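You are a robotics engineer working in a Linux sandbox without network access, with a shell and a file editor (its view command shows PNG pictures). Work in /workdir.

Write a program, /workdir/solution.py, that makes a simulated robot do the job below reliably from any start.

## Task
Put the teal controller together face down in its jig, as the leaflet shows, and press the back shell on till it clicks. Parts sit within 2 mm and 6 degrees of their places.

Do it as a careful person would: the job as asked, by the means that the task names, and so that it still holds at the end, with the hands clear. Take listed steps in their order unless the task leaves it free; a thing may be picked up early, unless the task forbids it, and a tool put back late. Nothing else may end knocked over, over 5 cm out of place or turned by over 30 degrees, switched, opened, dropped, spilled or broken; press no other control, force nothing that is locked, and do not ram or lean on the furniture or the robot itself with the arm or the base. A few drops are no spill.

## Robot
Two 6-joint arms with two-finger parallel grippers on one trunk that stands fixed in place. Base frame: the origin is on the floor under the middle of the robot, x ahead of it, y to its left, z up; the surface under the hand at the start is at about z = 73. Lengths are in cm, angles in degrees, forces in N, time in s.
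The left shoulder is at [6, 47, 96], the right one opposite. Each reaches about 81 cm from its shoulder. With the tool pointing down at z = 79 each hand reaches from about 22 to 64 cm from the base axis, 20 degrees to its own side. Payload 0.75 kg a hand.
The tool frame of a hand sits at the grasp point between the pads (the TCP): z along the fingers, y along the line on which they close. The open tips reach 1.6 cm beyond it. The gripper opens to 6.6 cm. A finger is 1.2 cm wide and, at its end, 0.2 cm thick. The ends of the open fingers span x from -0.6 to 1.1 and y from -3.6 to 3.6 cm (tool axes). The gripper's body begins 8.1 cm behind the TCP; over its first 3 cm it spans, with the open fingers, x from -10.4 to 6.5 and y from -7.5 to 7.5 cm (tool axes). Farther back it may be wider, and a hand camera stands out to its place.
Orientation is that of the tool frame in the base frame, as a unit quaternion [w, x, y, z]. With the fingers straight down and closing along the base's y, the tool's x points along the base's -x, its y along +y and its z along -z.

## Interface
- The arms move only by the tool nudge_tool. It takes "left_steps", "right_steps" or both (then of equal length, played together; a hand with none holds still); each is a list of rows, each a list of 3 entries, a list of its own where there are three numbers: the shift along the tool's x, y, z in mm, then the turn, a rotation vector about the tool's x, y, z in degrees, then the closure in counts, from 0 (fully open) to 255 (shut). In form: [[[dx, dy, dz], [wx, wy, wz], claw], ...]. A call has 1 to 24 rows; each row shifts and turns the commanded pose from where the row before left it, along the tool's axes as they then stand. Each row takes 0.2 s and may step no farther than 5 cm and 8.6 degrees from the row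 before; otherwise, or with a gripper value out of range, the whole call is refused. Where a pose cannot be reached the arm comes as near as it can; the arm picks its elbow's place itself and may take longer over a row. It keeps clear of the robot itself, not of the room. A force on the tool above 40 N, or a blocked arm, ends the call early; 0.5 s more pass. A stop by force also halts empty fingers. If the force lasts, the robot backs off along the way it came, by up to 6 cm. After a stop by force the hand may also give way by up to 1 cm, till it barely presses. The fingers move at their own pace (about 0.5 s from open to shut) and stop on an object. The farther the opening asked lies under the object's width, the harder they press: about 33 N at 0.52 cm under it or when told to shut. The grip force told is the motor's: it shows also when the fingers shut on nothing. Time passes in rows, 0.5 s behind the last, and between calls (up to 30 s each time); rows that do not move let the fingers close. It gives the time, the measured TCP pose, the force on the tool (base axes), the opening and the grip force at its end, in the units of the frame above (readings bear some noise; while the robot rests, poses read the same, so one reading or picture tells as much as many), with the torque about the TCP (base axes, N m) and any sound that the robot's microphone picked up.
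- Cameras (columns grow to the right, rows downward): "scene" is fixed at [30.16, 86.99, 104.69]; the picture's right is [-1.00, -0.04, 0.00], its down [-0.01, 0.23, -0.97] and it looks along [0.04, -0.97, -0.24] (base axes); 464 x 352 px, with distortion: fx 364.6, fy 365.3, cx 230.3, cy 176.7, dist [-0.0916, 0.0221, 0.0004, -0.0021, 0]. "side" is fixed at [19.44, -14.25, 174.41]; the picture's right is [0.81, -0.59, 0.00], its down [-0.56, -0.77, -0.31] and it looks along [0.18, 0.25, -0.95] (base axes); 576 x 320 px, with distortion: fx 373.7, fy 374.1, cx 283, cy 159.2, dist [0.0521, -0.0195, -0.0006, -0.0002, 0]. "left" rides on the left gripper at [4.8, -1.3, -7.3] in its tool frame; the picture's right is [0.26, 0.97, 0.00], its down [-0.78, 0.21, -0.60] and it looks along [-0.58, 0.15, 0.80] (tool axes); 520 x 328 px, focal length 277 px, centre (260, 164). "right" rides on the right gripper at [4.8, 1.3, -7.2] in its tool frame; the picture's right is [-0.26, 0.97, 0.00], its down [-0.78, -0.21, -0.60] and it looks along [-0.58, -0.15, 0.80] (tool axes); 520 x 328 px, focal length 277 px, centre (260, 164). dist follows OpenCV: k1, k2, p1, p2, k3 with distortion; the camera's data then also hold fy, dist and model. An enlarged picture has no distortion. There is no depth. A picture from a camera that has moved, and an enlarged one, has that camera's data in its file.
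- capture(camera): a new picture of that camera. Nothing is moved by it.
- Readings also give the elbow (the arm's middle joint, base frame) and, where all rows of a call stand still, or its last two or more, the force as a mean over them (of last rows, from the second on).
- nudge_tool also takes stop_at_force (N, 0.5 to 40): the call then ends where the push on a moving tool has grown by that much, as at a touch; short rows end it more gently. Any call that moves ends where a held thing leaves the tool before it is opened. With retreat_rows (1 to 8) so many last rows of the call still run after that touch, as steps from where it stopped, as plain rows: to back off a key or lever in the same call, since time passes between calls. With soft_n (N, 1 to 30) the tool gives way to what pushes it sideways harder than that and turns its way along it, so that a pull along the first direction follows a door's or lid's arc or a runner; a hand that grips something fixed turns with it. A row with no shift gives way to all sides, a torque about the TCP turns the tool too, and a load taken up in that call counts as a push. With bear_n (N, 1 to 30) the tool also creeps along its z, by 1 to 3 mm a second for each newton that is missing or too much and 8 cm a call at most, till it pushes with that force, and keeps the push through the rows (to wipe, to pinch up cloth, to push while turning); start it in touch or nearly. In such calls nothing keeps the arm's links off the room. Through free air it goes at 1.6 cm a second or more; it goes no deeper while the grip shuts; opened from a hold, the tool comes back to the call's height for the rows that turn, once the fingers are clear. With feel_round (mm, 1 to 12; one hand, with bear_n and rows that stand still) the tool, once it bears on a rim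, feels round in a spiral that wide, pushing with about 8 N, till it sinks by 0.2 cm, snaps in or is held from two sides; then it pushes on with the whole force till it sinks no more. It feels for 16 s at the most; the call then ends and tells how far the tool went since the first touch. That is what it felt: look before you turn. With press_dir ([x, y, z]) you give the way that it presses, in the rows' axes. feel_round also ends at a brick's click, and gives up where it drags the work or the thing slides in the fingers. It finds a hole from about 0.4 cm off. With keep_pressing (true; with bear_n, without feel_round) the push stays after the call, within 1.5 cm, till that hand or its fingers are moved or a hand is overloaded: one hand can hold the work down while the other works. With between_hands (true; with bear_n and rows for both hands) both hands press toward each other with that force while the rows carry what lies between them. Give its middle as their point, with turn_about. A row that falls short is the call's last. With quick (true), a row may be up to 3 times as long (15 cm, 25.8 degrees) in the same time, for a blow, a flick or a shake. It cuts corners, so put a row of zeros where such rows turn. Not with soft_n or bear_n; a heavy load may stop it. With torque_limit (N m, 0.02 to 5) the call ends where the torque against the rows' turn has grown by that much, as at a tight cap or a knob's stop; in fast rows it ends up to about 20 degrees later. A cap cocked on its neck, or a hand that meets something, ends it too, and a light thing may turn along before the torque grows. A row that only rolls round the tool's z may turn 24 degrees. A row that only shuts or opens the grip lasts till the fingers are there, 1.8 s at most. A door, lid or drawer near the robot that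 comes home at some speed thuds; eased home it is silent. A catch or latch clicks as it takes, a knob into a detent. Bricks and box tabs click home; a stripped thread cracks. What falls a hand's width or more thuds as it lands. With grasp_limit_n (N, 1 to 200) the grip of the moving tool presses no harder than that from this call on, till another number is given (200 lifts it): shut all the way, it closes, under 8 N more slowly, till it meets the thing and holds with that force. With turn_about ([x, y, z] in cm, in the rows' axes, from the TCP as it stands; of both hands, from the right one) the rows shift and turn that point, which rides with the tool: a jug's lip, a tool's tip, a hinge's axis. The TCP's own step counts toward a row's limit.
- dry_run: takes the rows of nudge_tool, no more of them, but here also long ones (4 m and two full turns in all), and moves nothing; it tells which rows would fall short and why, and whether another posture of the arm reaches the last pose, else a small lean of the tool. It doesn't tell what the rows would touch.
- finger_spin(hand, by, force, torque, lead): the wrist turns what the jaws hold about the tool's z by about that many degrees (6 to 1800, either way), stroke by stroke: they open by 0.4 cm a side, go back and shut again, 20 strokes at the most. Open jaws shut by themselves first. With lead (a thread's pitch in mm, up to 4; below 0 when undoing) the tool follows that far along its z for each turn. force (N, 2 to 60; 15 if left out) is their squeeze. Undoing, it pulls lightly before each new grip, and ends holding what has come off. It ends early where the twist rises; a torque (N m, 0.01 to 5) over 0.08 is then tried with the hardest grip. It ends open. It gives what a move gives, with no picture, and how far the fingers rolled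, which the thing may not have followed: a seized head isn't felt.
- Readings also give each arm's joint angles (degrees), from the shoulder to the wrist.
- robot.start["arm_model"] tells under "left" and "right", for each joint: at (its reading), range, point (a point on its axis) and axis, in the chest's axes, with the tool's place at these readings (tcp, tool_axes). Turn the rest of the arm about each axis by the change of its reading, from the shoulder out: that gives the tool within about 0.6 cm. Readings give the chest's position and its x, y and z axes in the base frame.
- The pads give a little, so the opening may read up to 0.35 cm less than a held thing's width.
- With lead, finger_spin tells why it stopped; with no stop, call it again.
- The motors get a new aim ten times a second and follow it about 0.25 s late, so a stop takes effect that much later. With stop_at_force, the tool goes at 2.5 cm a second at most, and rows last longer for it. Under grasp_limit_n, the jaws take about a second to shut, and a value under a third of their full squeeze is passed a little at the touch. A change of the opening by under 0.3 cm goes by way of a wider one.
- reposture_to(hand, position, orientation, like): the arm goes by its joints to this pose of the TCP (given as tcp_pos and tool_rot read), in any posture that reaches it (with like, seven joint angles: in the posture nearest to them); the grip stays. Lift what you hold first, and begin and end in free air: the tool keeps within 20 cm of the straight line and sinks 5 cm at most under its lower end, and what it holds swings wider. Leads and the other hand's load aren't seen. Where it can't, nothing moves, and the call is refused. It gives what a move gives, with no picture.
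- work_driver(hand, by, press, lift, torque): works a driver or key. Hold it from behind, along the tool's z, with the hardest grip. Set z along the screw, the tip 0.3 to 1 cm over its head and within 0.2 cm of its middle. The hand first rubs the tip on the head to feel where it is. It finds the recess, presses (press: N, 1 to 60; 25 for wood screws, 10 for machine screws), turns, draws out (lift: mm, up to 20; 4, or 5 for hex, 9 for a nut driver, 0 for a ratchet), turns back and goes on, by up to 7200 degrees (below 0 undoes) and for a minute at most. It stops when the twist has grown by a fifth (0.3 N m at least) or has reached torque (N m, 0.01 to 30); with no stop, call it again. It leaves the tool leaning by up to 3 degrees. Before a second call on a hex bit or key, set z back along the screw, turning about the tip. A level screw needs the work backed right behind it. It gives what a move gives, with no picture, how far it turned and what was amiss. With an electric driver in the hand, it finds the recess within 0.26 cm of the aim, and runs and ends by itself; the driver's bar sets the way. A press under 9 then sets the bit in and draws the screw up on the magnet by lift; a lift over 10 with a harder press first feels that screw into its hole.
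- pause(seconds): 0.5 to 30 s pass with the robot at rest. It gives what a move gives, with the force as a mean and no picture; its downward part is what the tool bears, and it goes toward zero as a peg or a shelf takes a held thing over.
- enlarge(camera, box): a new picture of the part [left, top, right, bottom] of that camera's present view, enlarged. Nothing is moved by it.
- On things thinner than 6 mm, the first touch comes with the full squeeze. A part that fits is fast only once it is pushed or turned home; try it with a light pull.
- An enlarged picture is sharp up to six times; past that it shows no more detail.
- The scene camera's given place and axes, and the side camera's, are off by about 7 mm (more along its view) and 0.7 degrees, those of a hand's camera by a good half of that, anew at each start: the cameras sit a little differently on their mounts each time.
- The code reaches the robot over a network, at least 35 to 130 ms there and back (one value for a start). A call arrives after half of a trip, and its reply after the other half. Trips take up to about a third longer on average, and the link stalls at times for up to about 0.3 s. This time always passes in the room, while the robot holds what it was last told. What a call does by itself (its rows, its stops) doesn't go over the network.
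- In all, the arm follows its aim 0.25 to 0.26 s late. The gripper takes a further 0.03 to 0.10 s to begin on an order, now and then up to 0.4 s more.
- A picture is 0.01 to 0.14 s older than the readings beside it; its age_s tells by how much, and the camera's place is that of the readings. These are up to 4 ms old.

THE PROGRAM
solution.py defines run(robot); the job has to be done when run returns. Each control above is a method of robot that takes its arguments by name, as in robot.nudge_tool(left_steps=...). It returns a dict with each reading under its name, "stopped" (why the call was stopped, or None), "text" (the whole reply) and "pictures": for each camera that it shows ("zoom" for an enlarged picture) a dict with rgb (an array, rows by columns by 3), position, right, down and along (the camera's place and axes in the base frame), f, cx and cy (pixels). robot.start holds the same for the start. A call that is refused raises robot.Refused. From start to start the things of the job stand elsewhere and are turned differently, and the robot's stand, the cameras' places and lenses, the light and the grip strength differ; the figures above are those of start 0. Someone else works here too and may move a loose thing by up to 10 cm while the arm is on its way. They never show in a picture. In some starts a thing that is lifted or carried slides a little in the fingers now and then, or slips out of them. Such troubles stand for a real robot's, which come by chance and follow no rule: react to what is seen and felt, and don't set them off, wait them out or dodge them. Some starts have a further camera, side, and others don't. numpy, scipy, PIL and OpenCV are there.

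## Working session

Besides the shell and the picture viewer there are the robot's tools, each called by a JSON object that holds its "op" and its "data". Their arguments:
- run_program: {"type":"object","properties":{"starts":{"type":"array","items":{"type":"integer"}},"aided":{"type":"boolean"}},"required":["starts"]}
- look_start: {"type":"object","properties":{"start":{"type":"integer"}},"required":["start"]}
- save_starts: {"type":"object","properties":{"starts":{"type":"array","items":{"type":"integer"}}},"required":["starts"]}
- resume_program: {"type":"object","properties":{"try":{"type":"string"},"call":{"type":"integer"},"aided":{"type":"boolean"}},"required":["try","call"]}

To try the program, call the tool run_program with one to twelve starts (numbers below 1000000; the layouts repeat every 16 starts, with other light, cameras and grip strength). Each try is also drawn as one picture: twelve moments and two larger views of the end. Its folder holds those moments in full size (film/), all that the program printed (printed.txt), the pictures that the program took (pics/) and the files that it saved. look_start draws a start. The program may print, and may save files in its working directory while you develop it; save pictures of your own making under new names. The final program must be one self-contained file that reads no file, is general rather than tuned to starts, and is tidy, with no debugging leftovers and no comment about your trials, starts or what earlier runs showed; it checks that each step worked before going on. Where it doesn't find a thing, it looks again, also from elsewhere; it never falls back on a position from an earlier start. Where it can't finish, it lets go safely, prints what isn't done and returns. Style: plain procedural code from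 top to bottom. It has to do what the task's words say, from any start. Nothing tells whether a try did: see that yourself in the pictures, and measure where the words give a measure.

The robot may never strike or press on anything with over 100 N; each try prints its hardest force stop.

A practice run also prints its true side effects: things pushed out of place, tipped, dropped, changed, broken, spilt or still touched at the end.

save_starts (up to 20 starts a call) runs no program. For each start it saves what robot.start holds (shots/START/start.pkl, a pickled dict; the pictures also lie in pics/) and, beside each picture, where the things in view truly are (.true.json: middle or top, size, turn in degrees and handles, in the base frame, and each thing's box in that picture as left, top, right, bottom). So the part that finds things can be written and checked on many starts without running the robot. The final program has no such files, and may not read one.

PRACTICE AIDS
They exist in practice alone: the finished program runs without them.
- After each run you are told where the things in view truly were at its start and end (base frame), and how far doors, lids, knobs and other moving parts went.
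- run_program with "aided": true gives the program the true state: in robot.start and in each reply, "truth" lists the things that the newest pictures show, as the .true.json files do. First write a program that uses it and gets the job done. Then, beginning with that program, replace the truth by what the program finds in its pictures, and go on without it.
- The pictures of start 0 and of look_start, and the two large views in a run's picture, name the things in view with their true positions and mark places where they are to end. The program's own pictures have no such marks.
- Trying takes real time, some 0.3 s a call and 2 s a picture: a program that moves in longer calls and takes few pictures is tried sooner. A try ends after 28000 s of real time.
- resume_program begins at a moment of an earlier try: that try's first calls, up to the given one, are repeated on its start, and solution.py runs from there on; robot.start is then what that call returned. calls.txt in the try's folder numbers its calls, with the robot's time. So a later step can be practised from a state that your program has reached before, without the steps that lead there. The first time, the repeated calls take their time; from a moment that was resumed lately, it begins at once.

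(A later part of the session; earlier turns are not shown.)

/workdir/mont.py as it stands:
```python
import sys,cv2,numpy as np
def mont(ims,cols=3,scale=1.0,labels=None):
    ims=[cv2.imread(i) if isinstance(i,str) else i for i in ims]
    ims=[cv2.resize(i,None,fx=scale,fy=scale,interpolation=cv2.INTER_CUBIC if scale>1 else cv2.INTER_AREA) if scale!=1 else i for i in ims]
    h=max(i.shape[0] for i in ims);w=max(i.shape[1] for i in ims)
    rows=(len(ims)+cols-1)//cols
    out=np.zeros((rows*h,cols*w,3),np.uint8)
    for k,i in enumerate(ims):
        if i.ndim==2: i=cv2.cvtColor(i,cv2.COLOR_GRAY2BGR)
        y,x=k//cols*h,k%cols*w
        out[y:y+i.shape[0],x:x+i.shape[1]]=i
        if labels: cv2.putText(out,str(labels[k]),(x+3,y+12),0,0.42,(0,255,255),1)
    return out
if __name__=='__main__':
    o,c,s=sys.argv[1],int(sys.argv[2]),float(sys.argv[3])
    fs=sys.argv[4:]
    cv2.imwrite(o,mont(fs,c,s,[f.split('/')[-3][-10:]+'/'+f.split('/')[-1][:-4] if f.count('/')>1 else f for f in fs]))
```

```bash
cd /workdir; ls; ls runs; wc -l src/*.py harness.py lib.py; cat solution.py; cat harness.py; cat lib.py
```

```text
__pycache__
cal1.py
cal2.py
cal2x.py
dev.py
harness.py
lay.py
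lib.py
m1.py
m2.py
m3.py
m4.py
m5.py
m6.py
m7.py
mfit.py
mont.py
pics
plot.py
runs
shots
solution.py
src
start0
t1.py
t2.py
t3.py
t4.py
t5.py
t6.py
t7.py
tools.py
v
002_start0
003_start0
004_start0
005_start0
006_start4
007_start4
008_start21
008_start4
009_start21
009_start37
009_start4
009_start53
010_start37
010_start4
010_start53
011_start4
011_start53
012_start4
013_start4
013_start53
014_start1
014_start4
014_start5
014_start9
015_start4
016_start4
017_start1
017_start12
017_start14
017_start2
017_start3
017_start4
017_start6
017_start9
  238 src/a_motion.py
  179 src/b_models.py
  320 src/c_vision.py
  231 src/d_plan.py
  161 src/e_find.py
   68 harness.py
   35 lib.py
 1232 total
import glob
for _f in sorted(glob.glob('/workdir/src/[a-y]_*.py'))+['/workdir/harness.py']: exec(compile(open(_f).read(),_f,'exec'))
def run(robot):
    robot=Spy(robot); set_up_arms(robot); t=time.time()
    print(survey(robot), STATE['t'], STATE['calls'], time.time()-t)
# development harness: exec'd after the sources, logs to files
import pickle,time,traceback,os
LOG=open('log.txt','w',buffering=1)
STATE=dict(t=0,n=0,truth={},calls=0,views=[])
TRUE={'controller jig':'jig','front shell':'front','main board':'board','rubber key sheet':'sheet','back shell':'back','pouch battery':'battery','vibration motor':'motor','direction key':'key',
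 **{c+' pad button':c for c in RINGS}}
np.set_printoptions(precision=2,suppress=True,linewidth=200)
def log(*a): print('%6.1f c%d'%(STATE['t'],STATE['calls']),*a,file=LOG)
class Spy:
    def __init__(s,r): s.r=r; s.start=r.start; s.Refused=r.Refused; s.see(r.start)
    def see(s,d):
        STATE['t']=d.get('time_s',STATE['t'])
        for t in d.get('truth') or []: STATE['truth'][TRUE.get(t['name'],t['name'])]=t
    def __getattr__(s,k):
        f=getattr(s.r,k)
        def g(**kw):
            d=f(**kw); s.see(d); STATE['calls']+=1
            if d.get('stopped'): log('STOPPED',d['stopped'])
            for key in d:
                if 'sound' in key or 'heard' in key: log('SOUND',key,d[key])
            STATE['last']=d
            return d
        return g
def draw(view,items):
    im=(255*(np.clip(view['image'],0,255)/255)**.7).astype('u1')[...,::-1].copy()
    for m,T,col in items:
        m=MODEL[m] if isinstance(m,str) else m
        P,_=edge_points(m,inv(T)[:3,3],max(4*norm(T[:3,3])/view['f'],.02))
        for u in pixels(view,apply(T,P)):
            if 0<=u[0]<im.shape[1] and 0<=u[1]<im.shape[0]: im[int(u[1]),int(u[0])]=col
    return im
def slim(v): return {**{k:x for k,x in v.items() if k not in('colours','image','free')},'image':v['image'].astype('u1')}
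def true_err(name,T):
    t=STATE['truth'].get(name)
    if not t: return ''
    return 'err %s yaw %.1f tilt(true) %s'%(centre(name,T)[:2]-t['centre'][:2],wrap(yaw_of(T)-t['yaw'],MODEL[name]['period'] or 1e-9),t['tilt'])+' z %.2f'%(T[2,3]-t['foot_top_z'][0])
os.makedirs('o',exist_ok=True)
_recognise=recognise
def recognise(view,name,hypotheses,reach,covers=(),**kw):
    t=time.time(); f=_recognise(view,name,hypotheses,reach,covers,**kw); n=STATE['n']=STATE['n']+1
    im=draw(view,[(name,inv(camera(view))@x['pose'],(0,255,255)) for x in f[:1]])
    cv2.putText(im,'%d %s %.2f'%(n,name,f[0]['quality'] if f else 0),(3,322),0,.5,(0,255,0),1); cv2.imwrite('o/%03d.jpg'%n,im)
    pickle.dump(dict(view=slim(view),name=name,hyp=hypotheses,reach=reach,covers=covers,kw=kw,cal={h:ARM[h]['cal'] for h in HANDS},bal={h:ARM[h]['balance'] for h in HANDS},found=f,truth=STATE['truth'].get(name)),open('o/%03d.pkl'%n,'wb'))
    if f: x=f[0]; log('see#%d'%n,name,view['hand'][0],'r%.1f q %.2f seen %.2f paint %.2f share %.2f next %.2f'%(reach,x['quality'],x['seen'],x['paint'],x['share'],f[1]['quality'] if len(f)>1 else 0),x['pose'][:3,3],'yaw %.1f tilt %.1f'%(yaw_of(x['pose']),tilt_of(x['pose'])),true_err(name,x['pose']),'%.1fs'%(time.time()-t))
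    else: log('see#%d'%n,name,'nothing')
    return f
_find_mat=find_mat
def find_mat(views):
    t=time.time(); _find_mat(views)
    pickle.dump(dict(views=[slim(v) for v in views],cal={h:ARM[h]['cal'] for h in HANDS},sightings=SIGHTINGS,spots=SPOTS,truth=STATE['truth']),open('survey.pkl','wb'))
    log('mat',ROOM['mat'][:2,3],yaw_of(ROOM['mat']),STATE['truth'].get('project mat',{}).get('centre'),[ARM[h]['balance'] for h in HANDS],'%.1fs'%(time.time()-t))
_survey=survey
def survey(robot):
    r=_survey(robot)
    for h in HANDS: log('cal',h,ARM[h]['cal'])
    for n,T in PLACE.items(): log('found',n,T[:3,3],'%.0f'%yaw_of(T),true_err(n,T))
    return r
_take=take_readings
def take_readings(reply):
    _take(reply)
    for h in HANDS:
        a=ARM[h]
        if 'aim' in a and abs(a['aim']-a['q']).max()>STATE.get('devlim',3.5) or 'short' in reply.get('text',''):
            log('DEVIATE',h,'aim',a.get('aim'),'q',a['q'],[l for l in reply['text'].split('\n') if 'short' in l])
_follow=follow
def follow(robot,hand,path,*a,**k):
    if STATE.get('paths'): log('path',hand,ARM[hand]['q'],'\n',np.array(path).round(0))
    return _follow(robot,hand,path,*a,**k)
import glob,pickle,json,time,os,sys
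for _f in sorted(glob.glob('/workdir/src/[a-y]_*.py')): exec(compile(open(_f).read(),_f,'exec'))
from mont import mont
TRUE={'controller jig':'jig','front shell':'front','main board':'board','rubber key sheet':'sheet','back shell':'back','pouch battery':'battery','vibration motor':'motor','direction key':'key',
 **{c+' pad button':c for c in RINGS}}
def load(f): return pickle.load(open(f,'rb'))
def true_pose(t): return flat(t['centre'][0],t['centre'][1],t['foot_top_z'][0],t['yaw'])
def truth(s):
    T={}
    for f in glob.glob(f'/workdir/shots/{s}/pics/*.true.json'):
        for t in json.load(open(f))['things']:
            if t['name'] in TRUE: T[TRUE[t['name']]]=true_pose(t)
    return T
def draw(view,items,scale=1,dim=True):
    im=np.clip(view['image'],0,255).astype('u1')[...,::-1].copy()
    if dim: im[view['free']==0]=(im[view['free']==0]*.6+[0,0,50]).astype('u1')
    im=cv2.resize(im,None,fx=scale,fy=scale,interpolation=cv2.INTER_CUBIC)
    for m,T,col in items:
        m=MODEL[m] if isinstance(m,str) else m
        P,_=edge_points(m,inv(T)[:3,3],max(4*norm(T[:3,3])/view['f']/scale,.02))
        for u in pixels(view,apply(T,P))*scale:
            if 0<=u[0]<im.shape[1] and 0<=u[1]<im.shape[0]: im[int(u[1]),int(u[0])]=col
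    return im
def offline(true_cal=True):
    X,MM=load('/workdir/v/calx.pkl')
    for h in HANDS:
        cal=np.zeros(18)
        if true_cal:
            cal=X[h][:18].copy(); cal[12:]=twist(inv(nominal_mount(h))@MM[h]@pose(cal[12:15],cal[15:]))
        ARM[h]=dict(cal=cal,shifts=[],focal=276.7,balance=np.ones(3,"f4"))
def old_view(f):
    d=load(f); take_readings(d['read'])
    h=min(HANDS,key=lambda h:norm(d['position']-np.array(d['read'][h+'_tcp_pos'])))
    v=dict(hand=h,q=ARM[h]['q'].copy(),opening=ARM[h]['opening'],f=d['f'],centre=np.array([d['cx'],d['cy']]),image=np.array(d['rgb'],np.float32))
    v['free']=unhidden(v); return v
```

```bash
cd /workdir; cat src/a_motion.py src/b_models.py
```

```text
import itertools

import cv2
import numpy as np

inv, norm = np.linalg.inv, np.linalg.norm
HANDS = ("left", "right")
RAD = np.pi / 180


# ---------------------------------------------------------------- geometry

def turn(v):
    """Rotation matrix of a rotation vector in degrees."""
    return cv2.Rodrigues(np.array(v, float) * RAD)[0]


def turn_of(R):
    """Rotation vector, in degrees, of a rotation matrix."""
    s = np.array([R[2, 1] - R[1, 2], R[0, 2] - R[2, 0], R[1, 0] - R[0, 1]]) / 2
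    c = (np.trace(R) - 1) / 2
    if c < -0.99:
        return cv2.Rodrigues(np.ascontiguousarray(R))[0].ravel() / RAD
    return s * np.arctan2(norm(s), c) / (norm(s) + 1e-15) / RAD


def pose(p=(0, 0, 0), v=(0, 0, 0)):
    T = np.eye(4)
    T[:3, :3], T[:3, 3] = turn(v), p
    return T


def flat(x, y, z, yaw=0):
    return pose((x, y, z), (0, 0, yaw))


def twist(T):
    return np.r_[T[:3, 3], turn_of(T[:3, :3])]


def apply(T, P):
    return np.asarray(P, float) @ T[:3, :3].T + T[:3, 3]


def raised(T, dz):
    return pose((0, 0, dz)) @ T


def yaw_of(T):
    return np.arctan2(T[1, 0], T[0, 0]) / RAD


def tilt_of(T):
    return np.arccos(np.clip(T[2, 2], -1, 1)) / RAD


def wrap(a, period=360):
    return (a + period / 2) % period - period / 2


def skew(v):
    return np.array([[0, -v[2], v[1]], [v[2], 0, -v[0]], [-v[1], v[0], 0]])


def adjoint(T):
    """Carries a small motion (cm, degrees) from the frame T to its parent frame."""
    R = T[:3, :3]
    return np.block([[R, skew(T[:3, 3]) @ R * RAD], [np.zeros((3, 3)), R]])


# ---------------------------------------------------------------- the arms

SHOULDER = {"left": np.array([6, 47, 96.]), "right": np.array([6, -47, 96.])}
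SIGN = {"left": np.array([-1, 1, 1, -1, 1, -1.]), "right": np.ones(6)}
LOW = np.array([-120, -80, 27, -120, 12, -170.])
HIGH = np.array([120, 67, 172, 120, 122, 170.])
UPPER_ARM, FOREARM, HAND = np.array([5.955, 0, 30]), 30.0, 19.975
TOOL_AXES = np.array([[0, 0, 1.], [0, 1, 0], [-1, 0, 0]])
FULL_OPEN = 6.6
DRAG = np.array([.11, .82, .27, .2, .2, .12])      # how far a sliding joint trails its command
JUMP = np.array([.09, .12, .17, .14, .14, .18])    # scatter of where a joint comes to rest

ARM = {}


def chain(hand, q):
    """Tool pose at joint angles q, with each joint's axis and a point on it."""
    a = SIGN[hand] * q
    R0 = turn([0, 0, a[0]])
    R1 = R0 @ turn([0, a[1], 0])
    R2 = R1 @ turn([0, a[2] - 90, 0])
    R3 = R2 @ turn([a[3], 0, 0])
    R4 = R3 @ turn([0, a[4], 0])
    R5 = R4 @ turn([a[5], 0, 0])
    elbow = SHOULDER[hand] + R1 @ UPPER_ARM
    wrist = elbow + R2[:, 0] * FOREARM
    T = np.eye(4)
    T[:3, :3], T[:3, 3] = R5 @ TOOL_AXES, wrist + R5[:, 0] * HAND
    axes = np.array([R0[:, 2], R1[:, 1], R2[:, 1], R3[:, 0], R4[:, 1], R5[:, 0]]) * SIGN[hand][:, None]
    return T, axes, np.array([SHOULDER[hand]] * 2 + [elbow] + [wrist] * 3)


def jacobian(hand, q, point):
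    """Motion (cm, degrees) of a point of the hand per degree of each joint."""
    _, axes, on = chain(hand, q)
    return np.vstack([np.cross(axes, point - on).T * RAD, axes.T])


def base_error(hand, cal):
    return pose(SHOULDER[hand] + cal[6:9], cal[9:12]) @ pose(-SHOULDER[hand])


def tool_at(hand, q=None):
    """Calibrated tool pose at the readings q (the present ones if left out)."""
    arm = ARM[hand]
    return base_error(hand, arm["cal"]) @ chain(hand, (arm["q"] if q is None else q) + arm["cal"][:6])[0]


def joints_for(hand, T):
    """Readings at which the tool has the pose(s) T; NaN where they are out of reach."""
    cal = ARM[hand]["cal"]
    T = inv(base_error(hand, cal)) @ T
    w = T[..., :3, 3] - HAND * T[..., :3, 2] - SHOULDER[hand]
    d, upper = norm(w, axis=-1), norm(UPPER_ARM)
    swing, rise = np.arctan2(w[..., 1], w[..., 0]), np.arcsin(w[..., 2] / d)
    with np.errstate(invalid="ignore"):
        up = np.arccos((upper ** 2 + d ** 2 - FOREARM ** 2) / (2 * upper * d))
        dip = np.arccos((FOREARM ** 2 + d ** 2 - upper ** 2) / (2 * FOREARM * d)) - rise
    q2 = np.pi / 2 - rise - up - np.arctan2(UPPER_ARM[0], UPPER_ARM[2])
    cs, ss, cd, sd = np.cos(swing), np.sin(swing), np.cos(dip), np.sin(dip)
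    fore = np.stack([np.stack(r, -1) for r in ((cd * cs, cd * ss, -sd), (-ss, cs, 0 * cs), (sd * cs, sd * ss, cd))], -2)
    M = fore @ T[..., :3, :3] @ TOOL_AXES.T
    q = np.stack([swing, q2, np.pi / 2 - q2 + dip, np.arctan2(M[..., 1, 0], -M[..., 2, 0]),
                  np.arccos(np.clip(M[..., 0, 0], -1, 1)), np.arctan2(M[..., 0, 1], M[..., 0, 2])], -1)
    return SIGN[hand] * q / RAD - cal[:6]


def read_pose(reply, hand):
    w, *v = reply[hand + "_tool_rot"]
    return pose(reply[hand + "_tcp_pos"], np.array(v) / norm(v) * 2 * np.arctan2(norm(v), w) / RAD)


def take_readings(reply):
    """Blends the rounded joint, elbow and tool readings into finer joint angles."""
    for hand in HANDS:
        q = np.delete(np.array(reply[hand + "_joint angles"], float), 2)
        T, _, on = chain(hand, q)
        read = read_pose(reply, hand)
        J, elbow = jacobian(hand, q, T[:3, 3]), jacobian(hand, q, on[2])[:3] * [1, 1, 0, 0, 0, 0]
        A = np.vstack([np.eye(6) / .03, J[:3] / .008, J[3:] / .04, elbow / .03])
        b = np.r_[np.zeros(6), (read[:3, 3] - T[:3, 3]) / .008, turn_of(read[:3, :3] @ T[:3, :3].T) / .04,
                  (reply[hand + "_elbow"] - on[2]) / .03]
        ARM[hand].update(q=q + np.linalg.lstsq(A, b, rcond=None)[0], opening=reply[hand + "_opening"],
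                         force=np.array(reply[hand + "_ft_force"]), fresh=True)


def set_up_arms(robot):
    for hand in HANDS:
        ARM[hand] = dict(cal=np.zeros(18), claw=0, sent=read_pose(robot.start, hand),
                         sag=np.array([0, -.55, .2, 0, -.2, 0.]), shifts=[], focal=robot.start["pictures"][hand]["f"],
                         balance=np.ones(3, np.float32))
    take_readings(robot.start)
    for arm in ARM.values():
        arm["aim"] = arm["q"].copy()


def send(robot, hand, aims, claw=None, **options):
    """Commands a row of joint aims. Returns the last reply, with "stopped" also set where a row fell short."""
    arm = ARM[hand]
    arm["claw"] = arm["claw"] if claw is None else claw
    for first in range(0, len(aims), 24):
        rows = []
        for aim in aims[first:first + 24]:
            T = chain(hand, aim)[0]
            step = twist(inv(arm["sent"]) @ T)
            rows.append([(step[:3] * 10).tolist(), step[3:].tolist(), int(arm["claw"])])
            arm["sent"], arm["aim"] = T, np.array(aim)
        reply = robot.nudge_tool(**{hand + "_steps": rows}, **options)
        take_readings(reply)
        short = "out of reach" in reply["text"]
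        if reply["stopped"] or short:
            arm["aim"] = arm["q"] + arm["sag"] * (not reply["stopped"])
            arm["sent"] = chain(hand, arm["aim"])[0]
            return dict(reply, stopped=reply["stopped"] or "out of reach")
    return reply


def spaced(hand, aims, pace):
    """Fills a path of joint aims up so that no row is longer than pace (cm)."""
    out, last = [], ARM[hand]["aim"]
    for aim in aims:
        span = aim - last
        step = abs(jacobian(hand, last + span / 2, chain(hand, last + span / 2)[0][:3, 3]) @ span)
        count = int(max(norm(step[:3]) / pace, norm(step[3:]) / 7, abs(span).max() / 7)) + 1
        out += [last + span * k / count for k in range(1, count + 1)]
        last = aim
    return out


def slide(robot, hand, change, pace=3.0, **options):
    """Moves the joints by change; those with no change are left stuck in their friction."""
    arm = ARM[hand]
    before, way = arm["q"].copy(), np.sign(change)
    taut = before + arm["sag"] + way * DRAG
    path = [taut, taut + change] if abs(change).max() > 1.2 else [taut + change]
    reply = send(robot, hand, spaced(hand, path, pace), **options)
    moved = (arm["q"] - before) * way
    seen = arm["aim"] - arm["q"] - way * DRAG
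    slid = (moved > .1) & (not reply["stopped"])
    arm["sag"] = np.where(slid, arm["sag"] + .4 * np.clip(seen - arm["sag"], -.6, .6), arm["sag"] + way * .06)
    return reply


def settle(robot, hand, target, within, point=(0, 0, 0), along=None, tries=12):
    """Brings a point of the tool to where it lies in the pose target.

    within: the tolerances sideways and in height (cm), in tilt and in yaw (degrees).
    along: sideways errors are reckoned from the line through the target in this direction.
    """
    arm = ARM[hand]
    W = np.diag(1 / np.array(within)[[0, 0, 1, 2, 2, 3]])
    if along is not None:
        W[:2, 2] = -along[:2] / along[2] / within[0]
    for attempt in range(tries + 1):
        T = tool_at(hand)
        miss = W @ np.r_[apply(target, point) - apply(T, point), turn_of(target[:3, :3] @ T[:3, :3].T)]
        worst = max(norm(miss[:2]), abs(miss[2]), norm(miss[3:5]), abs(miss[5]))
        if worst < 1 or attempt == tries:
            return worst < 1
        J = W @ jacobian(hand, arm["q"] + arm["cal"][:6], apply(inv(base_error(hand, arm["cal"])) @ T, point))
        best = (np.inf, None)
        for used in itertools.product((0, 1), repeat=6):
            if any(used):
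                A = J * used
                change = np.linalg.solve(A.T @ A + np.eye(6) * .02, A.T @ miss)
                cost = ((miss - A @ change) ** 2).sum() + ((A * JUMP) ** 2).sum() * .5 + change @ change * .02
                best = min(best, (cost, change), key=lambda b: b[0])
        slide(robot, hand, best[1])

# ---------------------------------------------------------------- the things
# Each has its own frame: origin under its middle, z up, x toward the direction key's end.

MAT_TOP, TABLE_TOP = 73.6, 73.0
RINGS = {"purple": (-2.75, 0), "orange": (-5.25, 0), "white": (-4, 1.25), "yellow": (-4, -1.25)}
PINS = ((-1.6, .9), (1.6, .9))
CELLS = 50      # cells per cm in a thing's height map


def outline(a, b, r, steps=3, x=0, y=0):
    """A rectangle of half sides a and b, with its corners rounded in so many steps."""
    t = np.radians(np.arange(4)[:, None] * 90 + np.linspace(0, 90, steps + 1)).ravel()
    sx, sy = np.repeat([1, -1, -1, 1], steps + 1), np.repeat([1, 1, -1, -1], steps + 1)
    return np.c_[x + sx * (a - r) + r * np.cos(t), y + sy * (b - r) + r * np.sin(t)]


def box(x, y, a, b):
    return np.array([[x - a, y - b], [x + a, y - b], [x + a, y + b], [x - a, y + b]], float)


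def circle(x, y, r, steps=32):
    t = np.arange(steps) * 2 * np.pi / steps
    return np.c_[x + r * np.cos(t), y + r * np.sin(t)]


def cross(x, a, b):
    arm = np.array([[a, -b], [a, b], [b, b]])
    return np.vstack([arm @ turn([0, 0, 90 * k])[:2, :2].T for k in range(4)]) + [x, 0]


def at(points, z):
    return np.c_[points, np.full(len(points), z)]


def rim(points, z):
    return np.stack([at(points, z), at(np.roll(points, -1, 0), z)], 1)


def posts(points, z0, z1):
    return np.stack([at(points, z0), at(points, z1)], 1)


def model(solids, edges, paints, face, period=360, drums=()):
    """solids: (outline, bottom, top), later ones cut into earlier ones; edges: what shows as lines;
    paints: (colour, points that have it, points that don't); face: height of its main face;
    period: the turn that leaves it the same; drums: (radius, bottom, top) of round walls."""
    size = np.max([np.r_[abs(o).max(0), z1] for o, _, z1 in solids], 0)
    low, high = np.full((2, *((size[1::-1] + .1) * 2 * CELLS).astype(int)), -9, np.float32)
    for o, z0, z1 in solids:
        corners = [np.round(((o + size[:2] + .1) * CELLS - .5) * 16).astype(np.int32)]
        cv2.fillPoly(low, corners, z0, shift=4)
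        cv2.fillPoly(high, corners, z1, shift=4)
    i, j = np.nonzero(high[::4, ::4] > 0)
    skin = np.vstack([np.c_[np.c_[j, i] * 4 / CELLS - size[:2] - .1, z[4 * i, 4 * j]] for z in (low, (low + high) / 2, high)])
    return dict(size=size, low=cv2.dilate(low, None), high=cv2.erode(high, None), skin=skin, edges=np.vstack(edges),
                paints=paints, face=face, period=period, drums=drums)


def jig_model():
    plate, pads = outline(8.8, 4.6, .64), [box(0, 0, 1.2, 2.4), box(6.46, 0, .35, .8), box(-6.46, 0, .35, .8)]
    solids = [(plate, 0, .5)] + [(pad, 0, 1.0) for pad in pads]
    edges = [rim(plate, .5)] + [rim(pad, 1.0) for pad in pads]
    stands = [flat(s * 7.065, 0, 0, 90 - 90 * s) for s in (1, -1)]
    stands += [flat(x, s * 2.965, 0, 90 * s) for s in (1, -1) for x in (4.1, -4.1)]
    side = np.array([[0, .5], [0, 1.5], [.25, 1.85], [.81, 1.85], [.81, .5]])
    for T in stands:
        solids += [(apply(T, at(box(.4, 0, .4, .69), 0))[:, :2], 0, 1.5), (apply(T, at(box(.53, 0, .28, .69), 0))[:, :2], 0, 1.85)]
        a, b = (apply(T, np.insert(side, 1, y, 1)) for y in (.69, -.69))
        edges += [np.stack([a[:-1], a[1:]], 1), np.stack([b[:-1], b[1:]], 1), np.stack([a[1:4], b[1:4]], 1)]
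    paints = [("dark", at(box(0, 0, .6, 1.5), 1), at(box(0, 0, 2.2, 1.5), .5)),
              ("white", np.array([apply(T, [.45, 0, 1.7]) for T in stands]),
               np.array([apply(T, [.45, y, .5]) for T in stands for y in (1.8, -1.8)]))]
    return model(solids, edges, paints, .8, 180)


def front_model():
    outer, inner = outline(6.99, 2.9, 2.18), outline(6.8, 2.71, 1.99)
    block, hole = outline(1.5, 1.5, .34, x=4), cross(4, 1.29, .478)
    solids = [(outer, 0, 1.09), (inner, 0, .2), (block, 0, .7), (hole, -9, -9)]
    edges = [rim(outer, 1.09), rim(inner, 1.09), rim(block, .7), rim(hole, .7)]
    paints = [("teal", at(np.r_[box(0, -.5, .7, 1), box(4, 0, 1, 1), box(0, 0, 6, 1.5)], .4), at(outline(7.7, 3.6, 2.5), .5))]
    for colour, (x, y) in RINGS.items():
        solids += [(circle(x, y, .785), 0, .7), (circle(x, y, .582), -9, -9)]
        edges += [rim(circle(x, y, .785), .7), rim(circle(x, y, .582), .7)]
    for x, y in PINS:
        solids += [(circle(x, y, .45), 0, .8), (circle(x, y, .2), 0, 1.8)]
        edges += [rim(circle(x, y, .45, 12), .8)]
    for s in (1, -1):
        for x in (3.5, -3.5):
            solids += [(box(x, s * 2.58, 1, .09), 0, 1.37)]
            edges += [rim(box(x, s * 2.486, 1, 0), 1.37)[:1]]
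        solids += [(box(s * 6.68, 0, .09, .6), 0, 1.37)]
        edges += [rim(box(s * 6.585, 0, 0, .6), 1.37)[1:2]]
    rings = np.vstack([circle(x, y, .68, 8) for x, y in RINGS.values()])
    return model(solids, edges, paints + [("teal", at(-rings, .7), at(rings, .7))], .9)


def sheet_model():
    shape = outline(6, 2.2, 1.75)
    dots = np.array([[x + d * dx, d * dy] for x, d in ((-4, 1.25), (4, .9)) for dx, dy in ((1, 0), (-1, 0), (0, 1), (0, -1))])
    edges = [rim(shape, .15)] + [rim(circle(x, y, .295, 16), .15) for x, y in PINS]
    edges += [rim(circle(x, y, .218, 16), .4) for x, y in dots]
    paints = [("white", at(np.r_[box(0, -.5, .6, .8), box(0, 0, 2.5, 1.5)], .15), at(outline(6.8, 3, 2), 0))]
    return model([(shape, 0, .15)] + [(circle(x, y, .4), 0, .39) for x, y in dots], edges, paints, .2)


def board_model():
    shape = outline(6.3, 2.4, 1.86)
    solids, edges = [(shape, 0, .16)], [rim(shape, .16)]
    edges += [rim(circle(x, y, r, 16), .16) for x, y in PINS for r in (.3, .433)]
    edges += [rim(box(*chip), .24) for chip in ((0, -.8, .46, .46), (0, 1.2, .305, .205), (1.5, -1.3, .26, .21), (4.2, 1.7, .354, .155))]
    for x, a, b, gap, end in ((-4, 2.05, 1.545, .99, 1.71), (4.2, 1.54, .944, .79, 1.31)):
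        for s in (1, -1):
            solids += [(box(x + s * (a - .09), 0, .09, .61), 0, .55)]
            edges += [rim(box(x + s * a, 0, 0, .61), .56)[1:2]]
            for t in (1, -1):
                solids += [(box(x + s * (gap + end) / 2, t * (b - .09), (end - gap) / 2, .09), 0, .55)]
                edges += [rim(box(x + s * (gap + end) / 2, t * b, (end - gap) / 2, 0), .56)[:1]]
    paints = [("green", at(np.r_[box(0, 0, 4, .3), box(0, 0, .9, 1.9), box(0, 0, 2.5, 1.9)], .16), at(outline(7, 3.1, 2), 0))]
    return model(solids, edges, paints, .2)


def back_model():
    wall, lid = outline(7, 2.9, 2.2), outline(7, 2.9, 2.03, 8)
    paints = [("teal", at(np.r_[box(0, 0, 1, 1.5), box(0, 0, 3.5, 2), box(0, 0, 6, 1)], 1.7), at(outline(8, 3.9, 2.5), .9))]
    return model([(lid, 0, 1.55)], [rim(wall, 0), rim(lid, 1.55)], paints, 1.5, 180)


def battery_model():
    shape, band = outline(1.8, 1.3, .12), np.array([[1.12, -1.3], [1.12, 1.3]])
    edges = [rim(shape, .8), rim(shape, 0), rim(band, .8)[:1], posts(band, 0, .8)]
    paints = [("amber", at(np.r_[box(1.46, 0, 0, .3), box(1.46, 0, 0, .9)], .8), at(np.r_[box(-.3, 0, .8, .8), box(0, 0, .3, .3)], .8))]
    return model([(shape, 0, .8)], edges, paints, .8)


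def motor_model():
    blocks = box(-.4, 0, .9, .7), box(.95, 0, .35, .7)
    edges = [e for b in blocks for e in (rim(b, 1), rim(b, 0), posts(b, 0, 1))]
    paints = [("amber", at(box(.95, 0, .08, .35), .9), at(box(-.4, 0, .4, .35), .9))]
    return model([(b, 0, 1) for b in blocks], edges, paints, 1.0)


def key_model():
    disc, stem = circle(0, 0, 1.45, 48), cross(0, 1.2, .4)
    edges = [rim(disc, 1.2), rim(disc, 1.05), rim(stem, 0), posts(stem, 0, 1.05)]
    paints = [("dark", at(np.r_[circle(0, 0, .5, 4), circle(0, 0, 1, 8)], 1.1), at(circle(0, 0, 2.2, 12), .8))]
    return model([(disc, 1.05, 1.2), (stem, 0, 1.2)], edges, paints, 1.2, 90)


def button_model(colour):
    flange, stem = circle(0, 0, .7), circle(0, 0, .55)
    paints = [(colour, np.r_[at(circle(0, 0, .3, 6), 1), at(circle(0, 0, .15, 3), .6)], at(circle(0, 0, 1.35, 10), .7))]
    return model([(flange, 1.05, 1.2), (stem, 0, 1.2)], [rim(flange, 1.2), rim(flange, 1.05), rim(stem, 0)],
                 paints, 1.1, 0, [(.55, 0, 1.05)])


MODEL = {"jig": jig_model(), "front": front_model(), "board": board_model(), "sheet": sheet_model(),
         "back": back_model(), "battery": battery_model(), "motor": motor_model(),
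         **{colour: button_model(colour) for colour in RINGS}, "key": key_model()}
MAT = dict(size=np.array([36, 16, 0]), edges=rim(box(0, 0, 36, 16), 0), drums=(),
           paints=[("wood", at(np.r_[box(0, 0, 37.2, 12), box(0, 0, 37.2, 4), box(0, 0, 33, 17.2), box(0, 0, 25, 17.2)], 0),
                    at(np.r_[box(0, 0, 34.8, 12), box(0, 0, 34.8, 4), box(0, 0, 33, 14.8), box(0, 0, 25, 14.8)], 0))])


def finger_section(z, opening, side):
    """The four corners of a finger's cross-section at z along the tool."""
    back, y = 1.6 - z, opening * .495 - .01
    xs, ys = (-.145 - .346 * back, .843 + .202 * back), (y + .096 * back, y + .18 + .437 * back)
    return np.array([[xs[i], side * ys[j], z] for i, j in ((0, 0), (1, 0), (1, 1), (0, 1))])


def fingers_model(opening):
    """The outline of the two fingers, in the tool's frame."""
    edges = []
    for side in (1, -1):
        tip, root = finger_section(1.6, opening, side), finger_section(-2, opening, side)
        edges += [[tip[0], tip[1]], [tip[0], root[0]], [tip[2], root[2]]]
    return dict(edges=np.array(edges), drums=())
```

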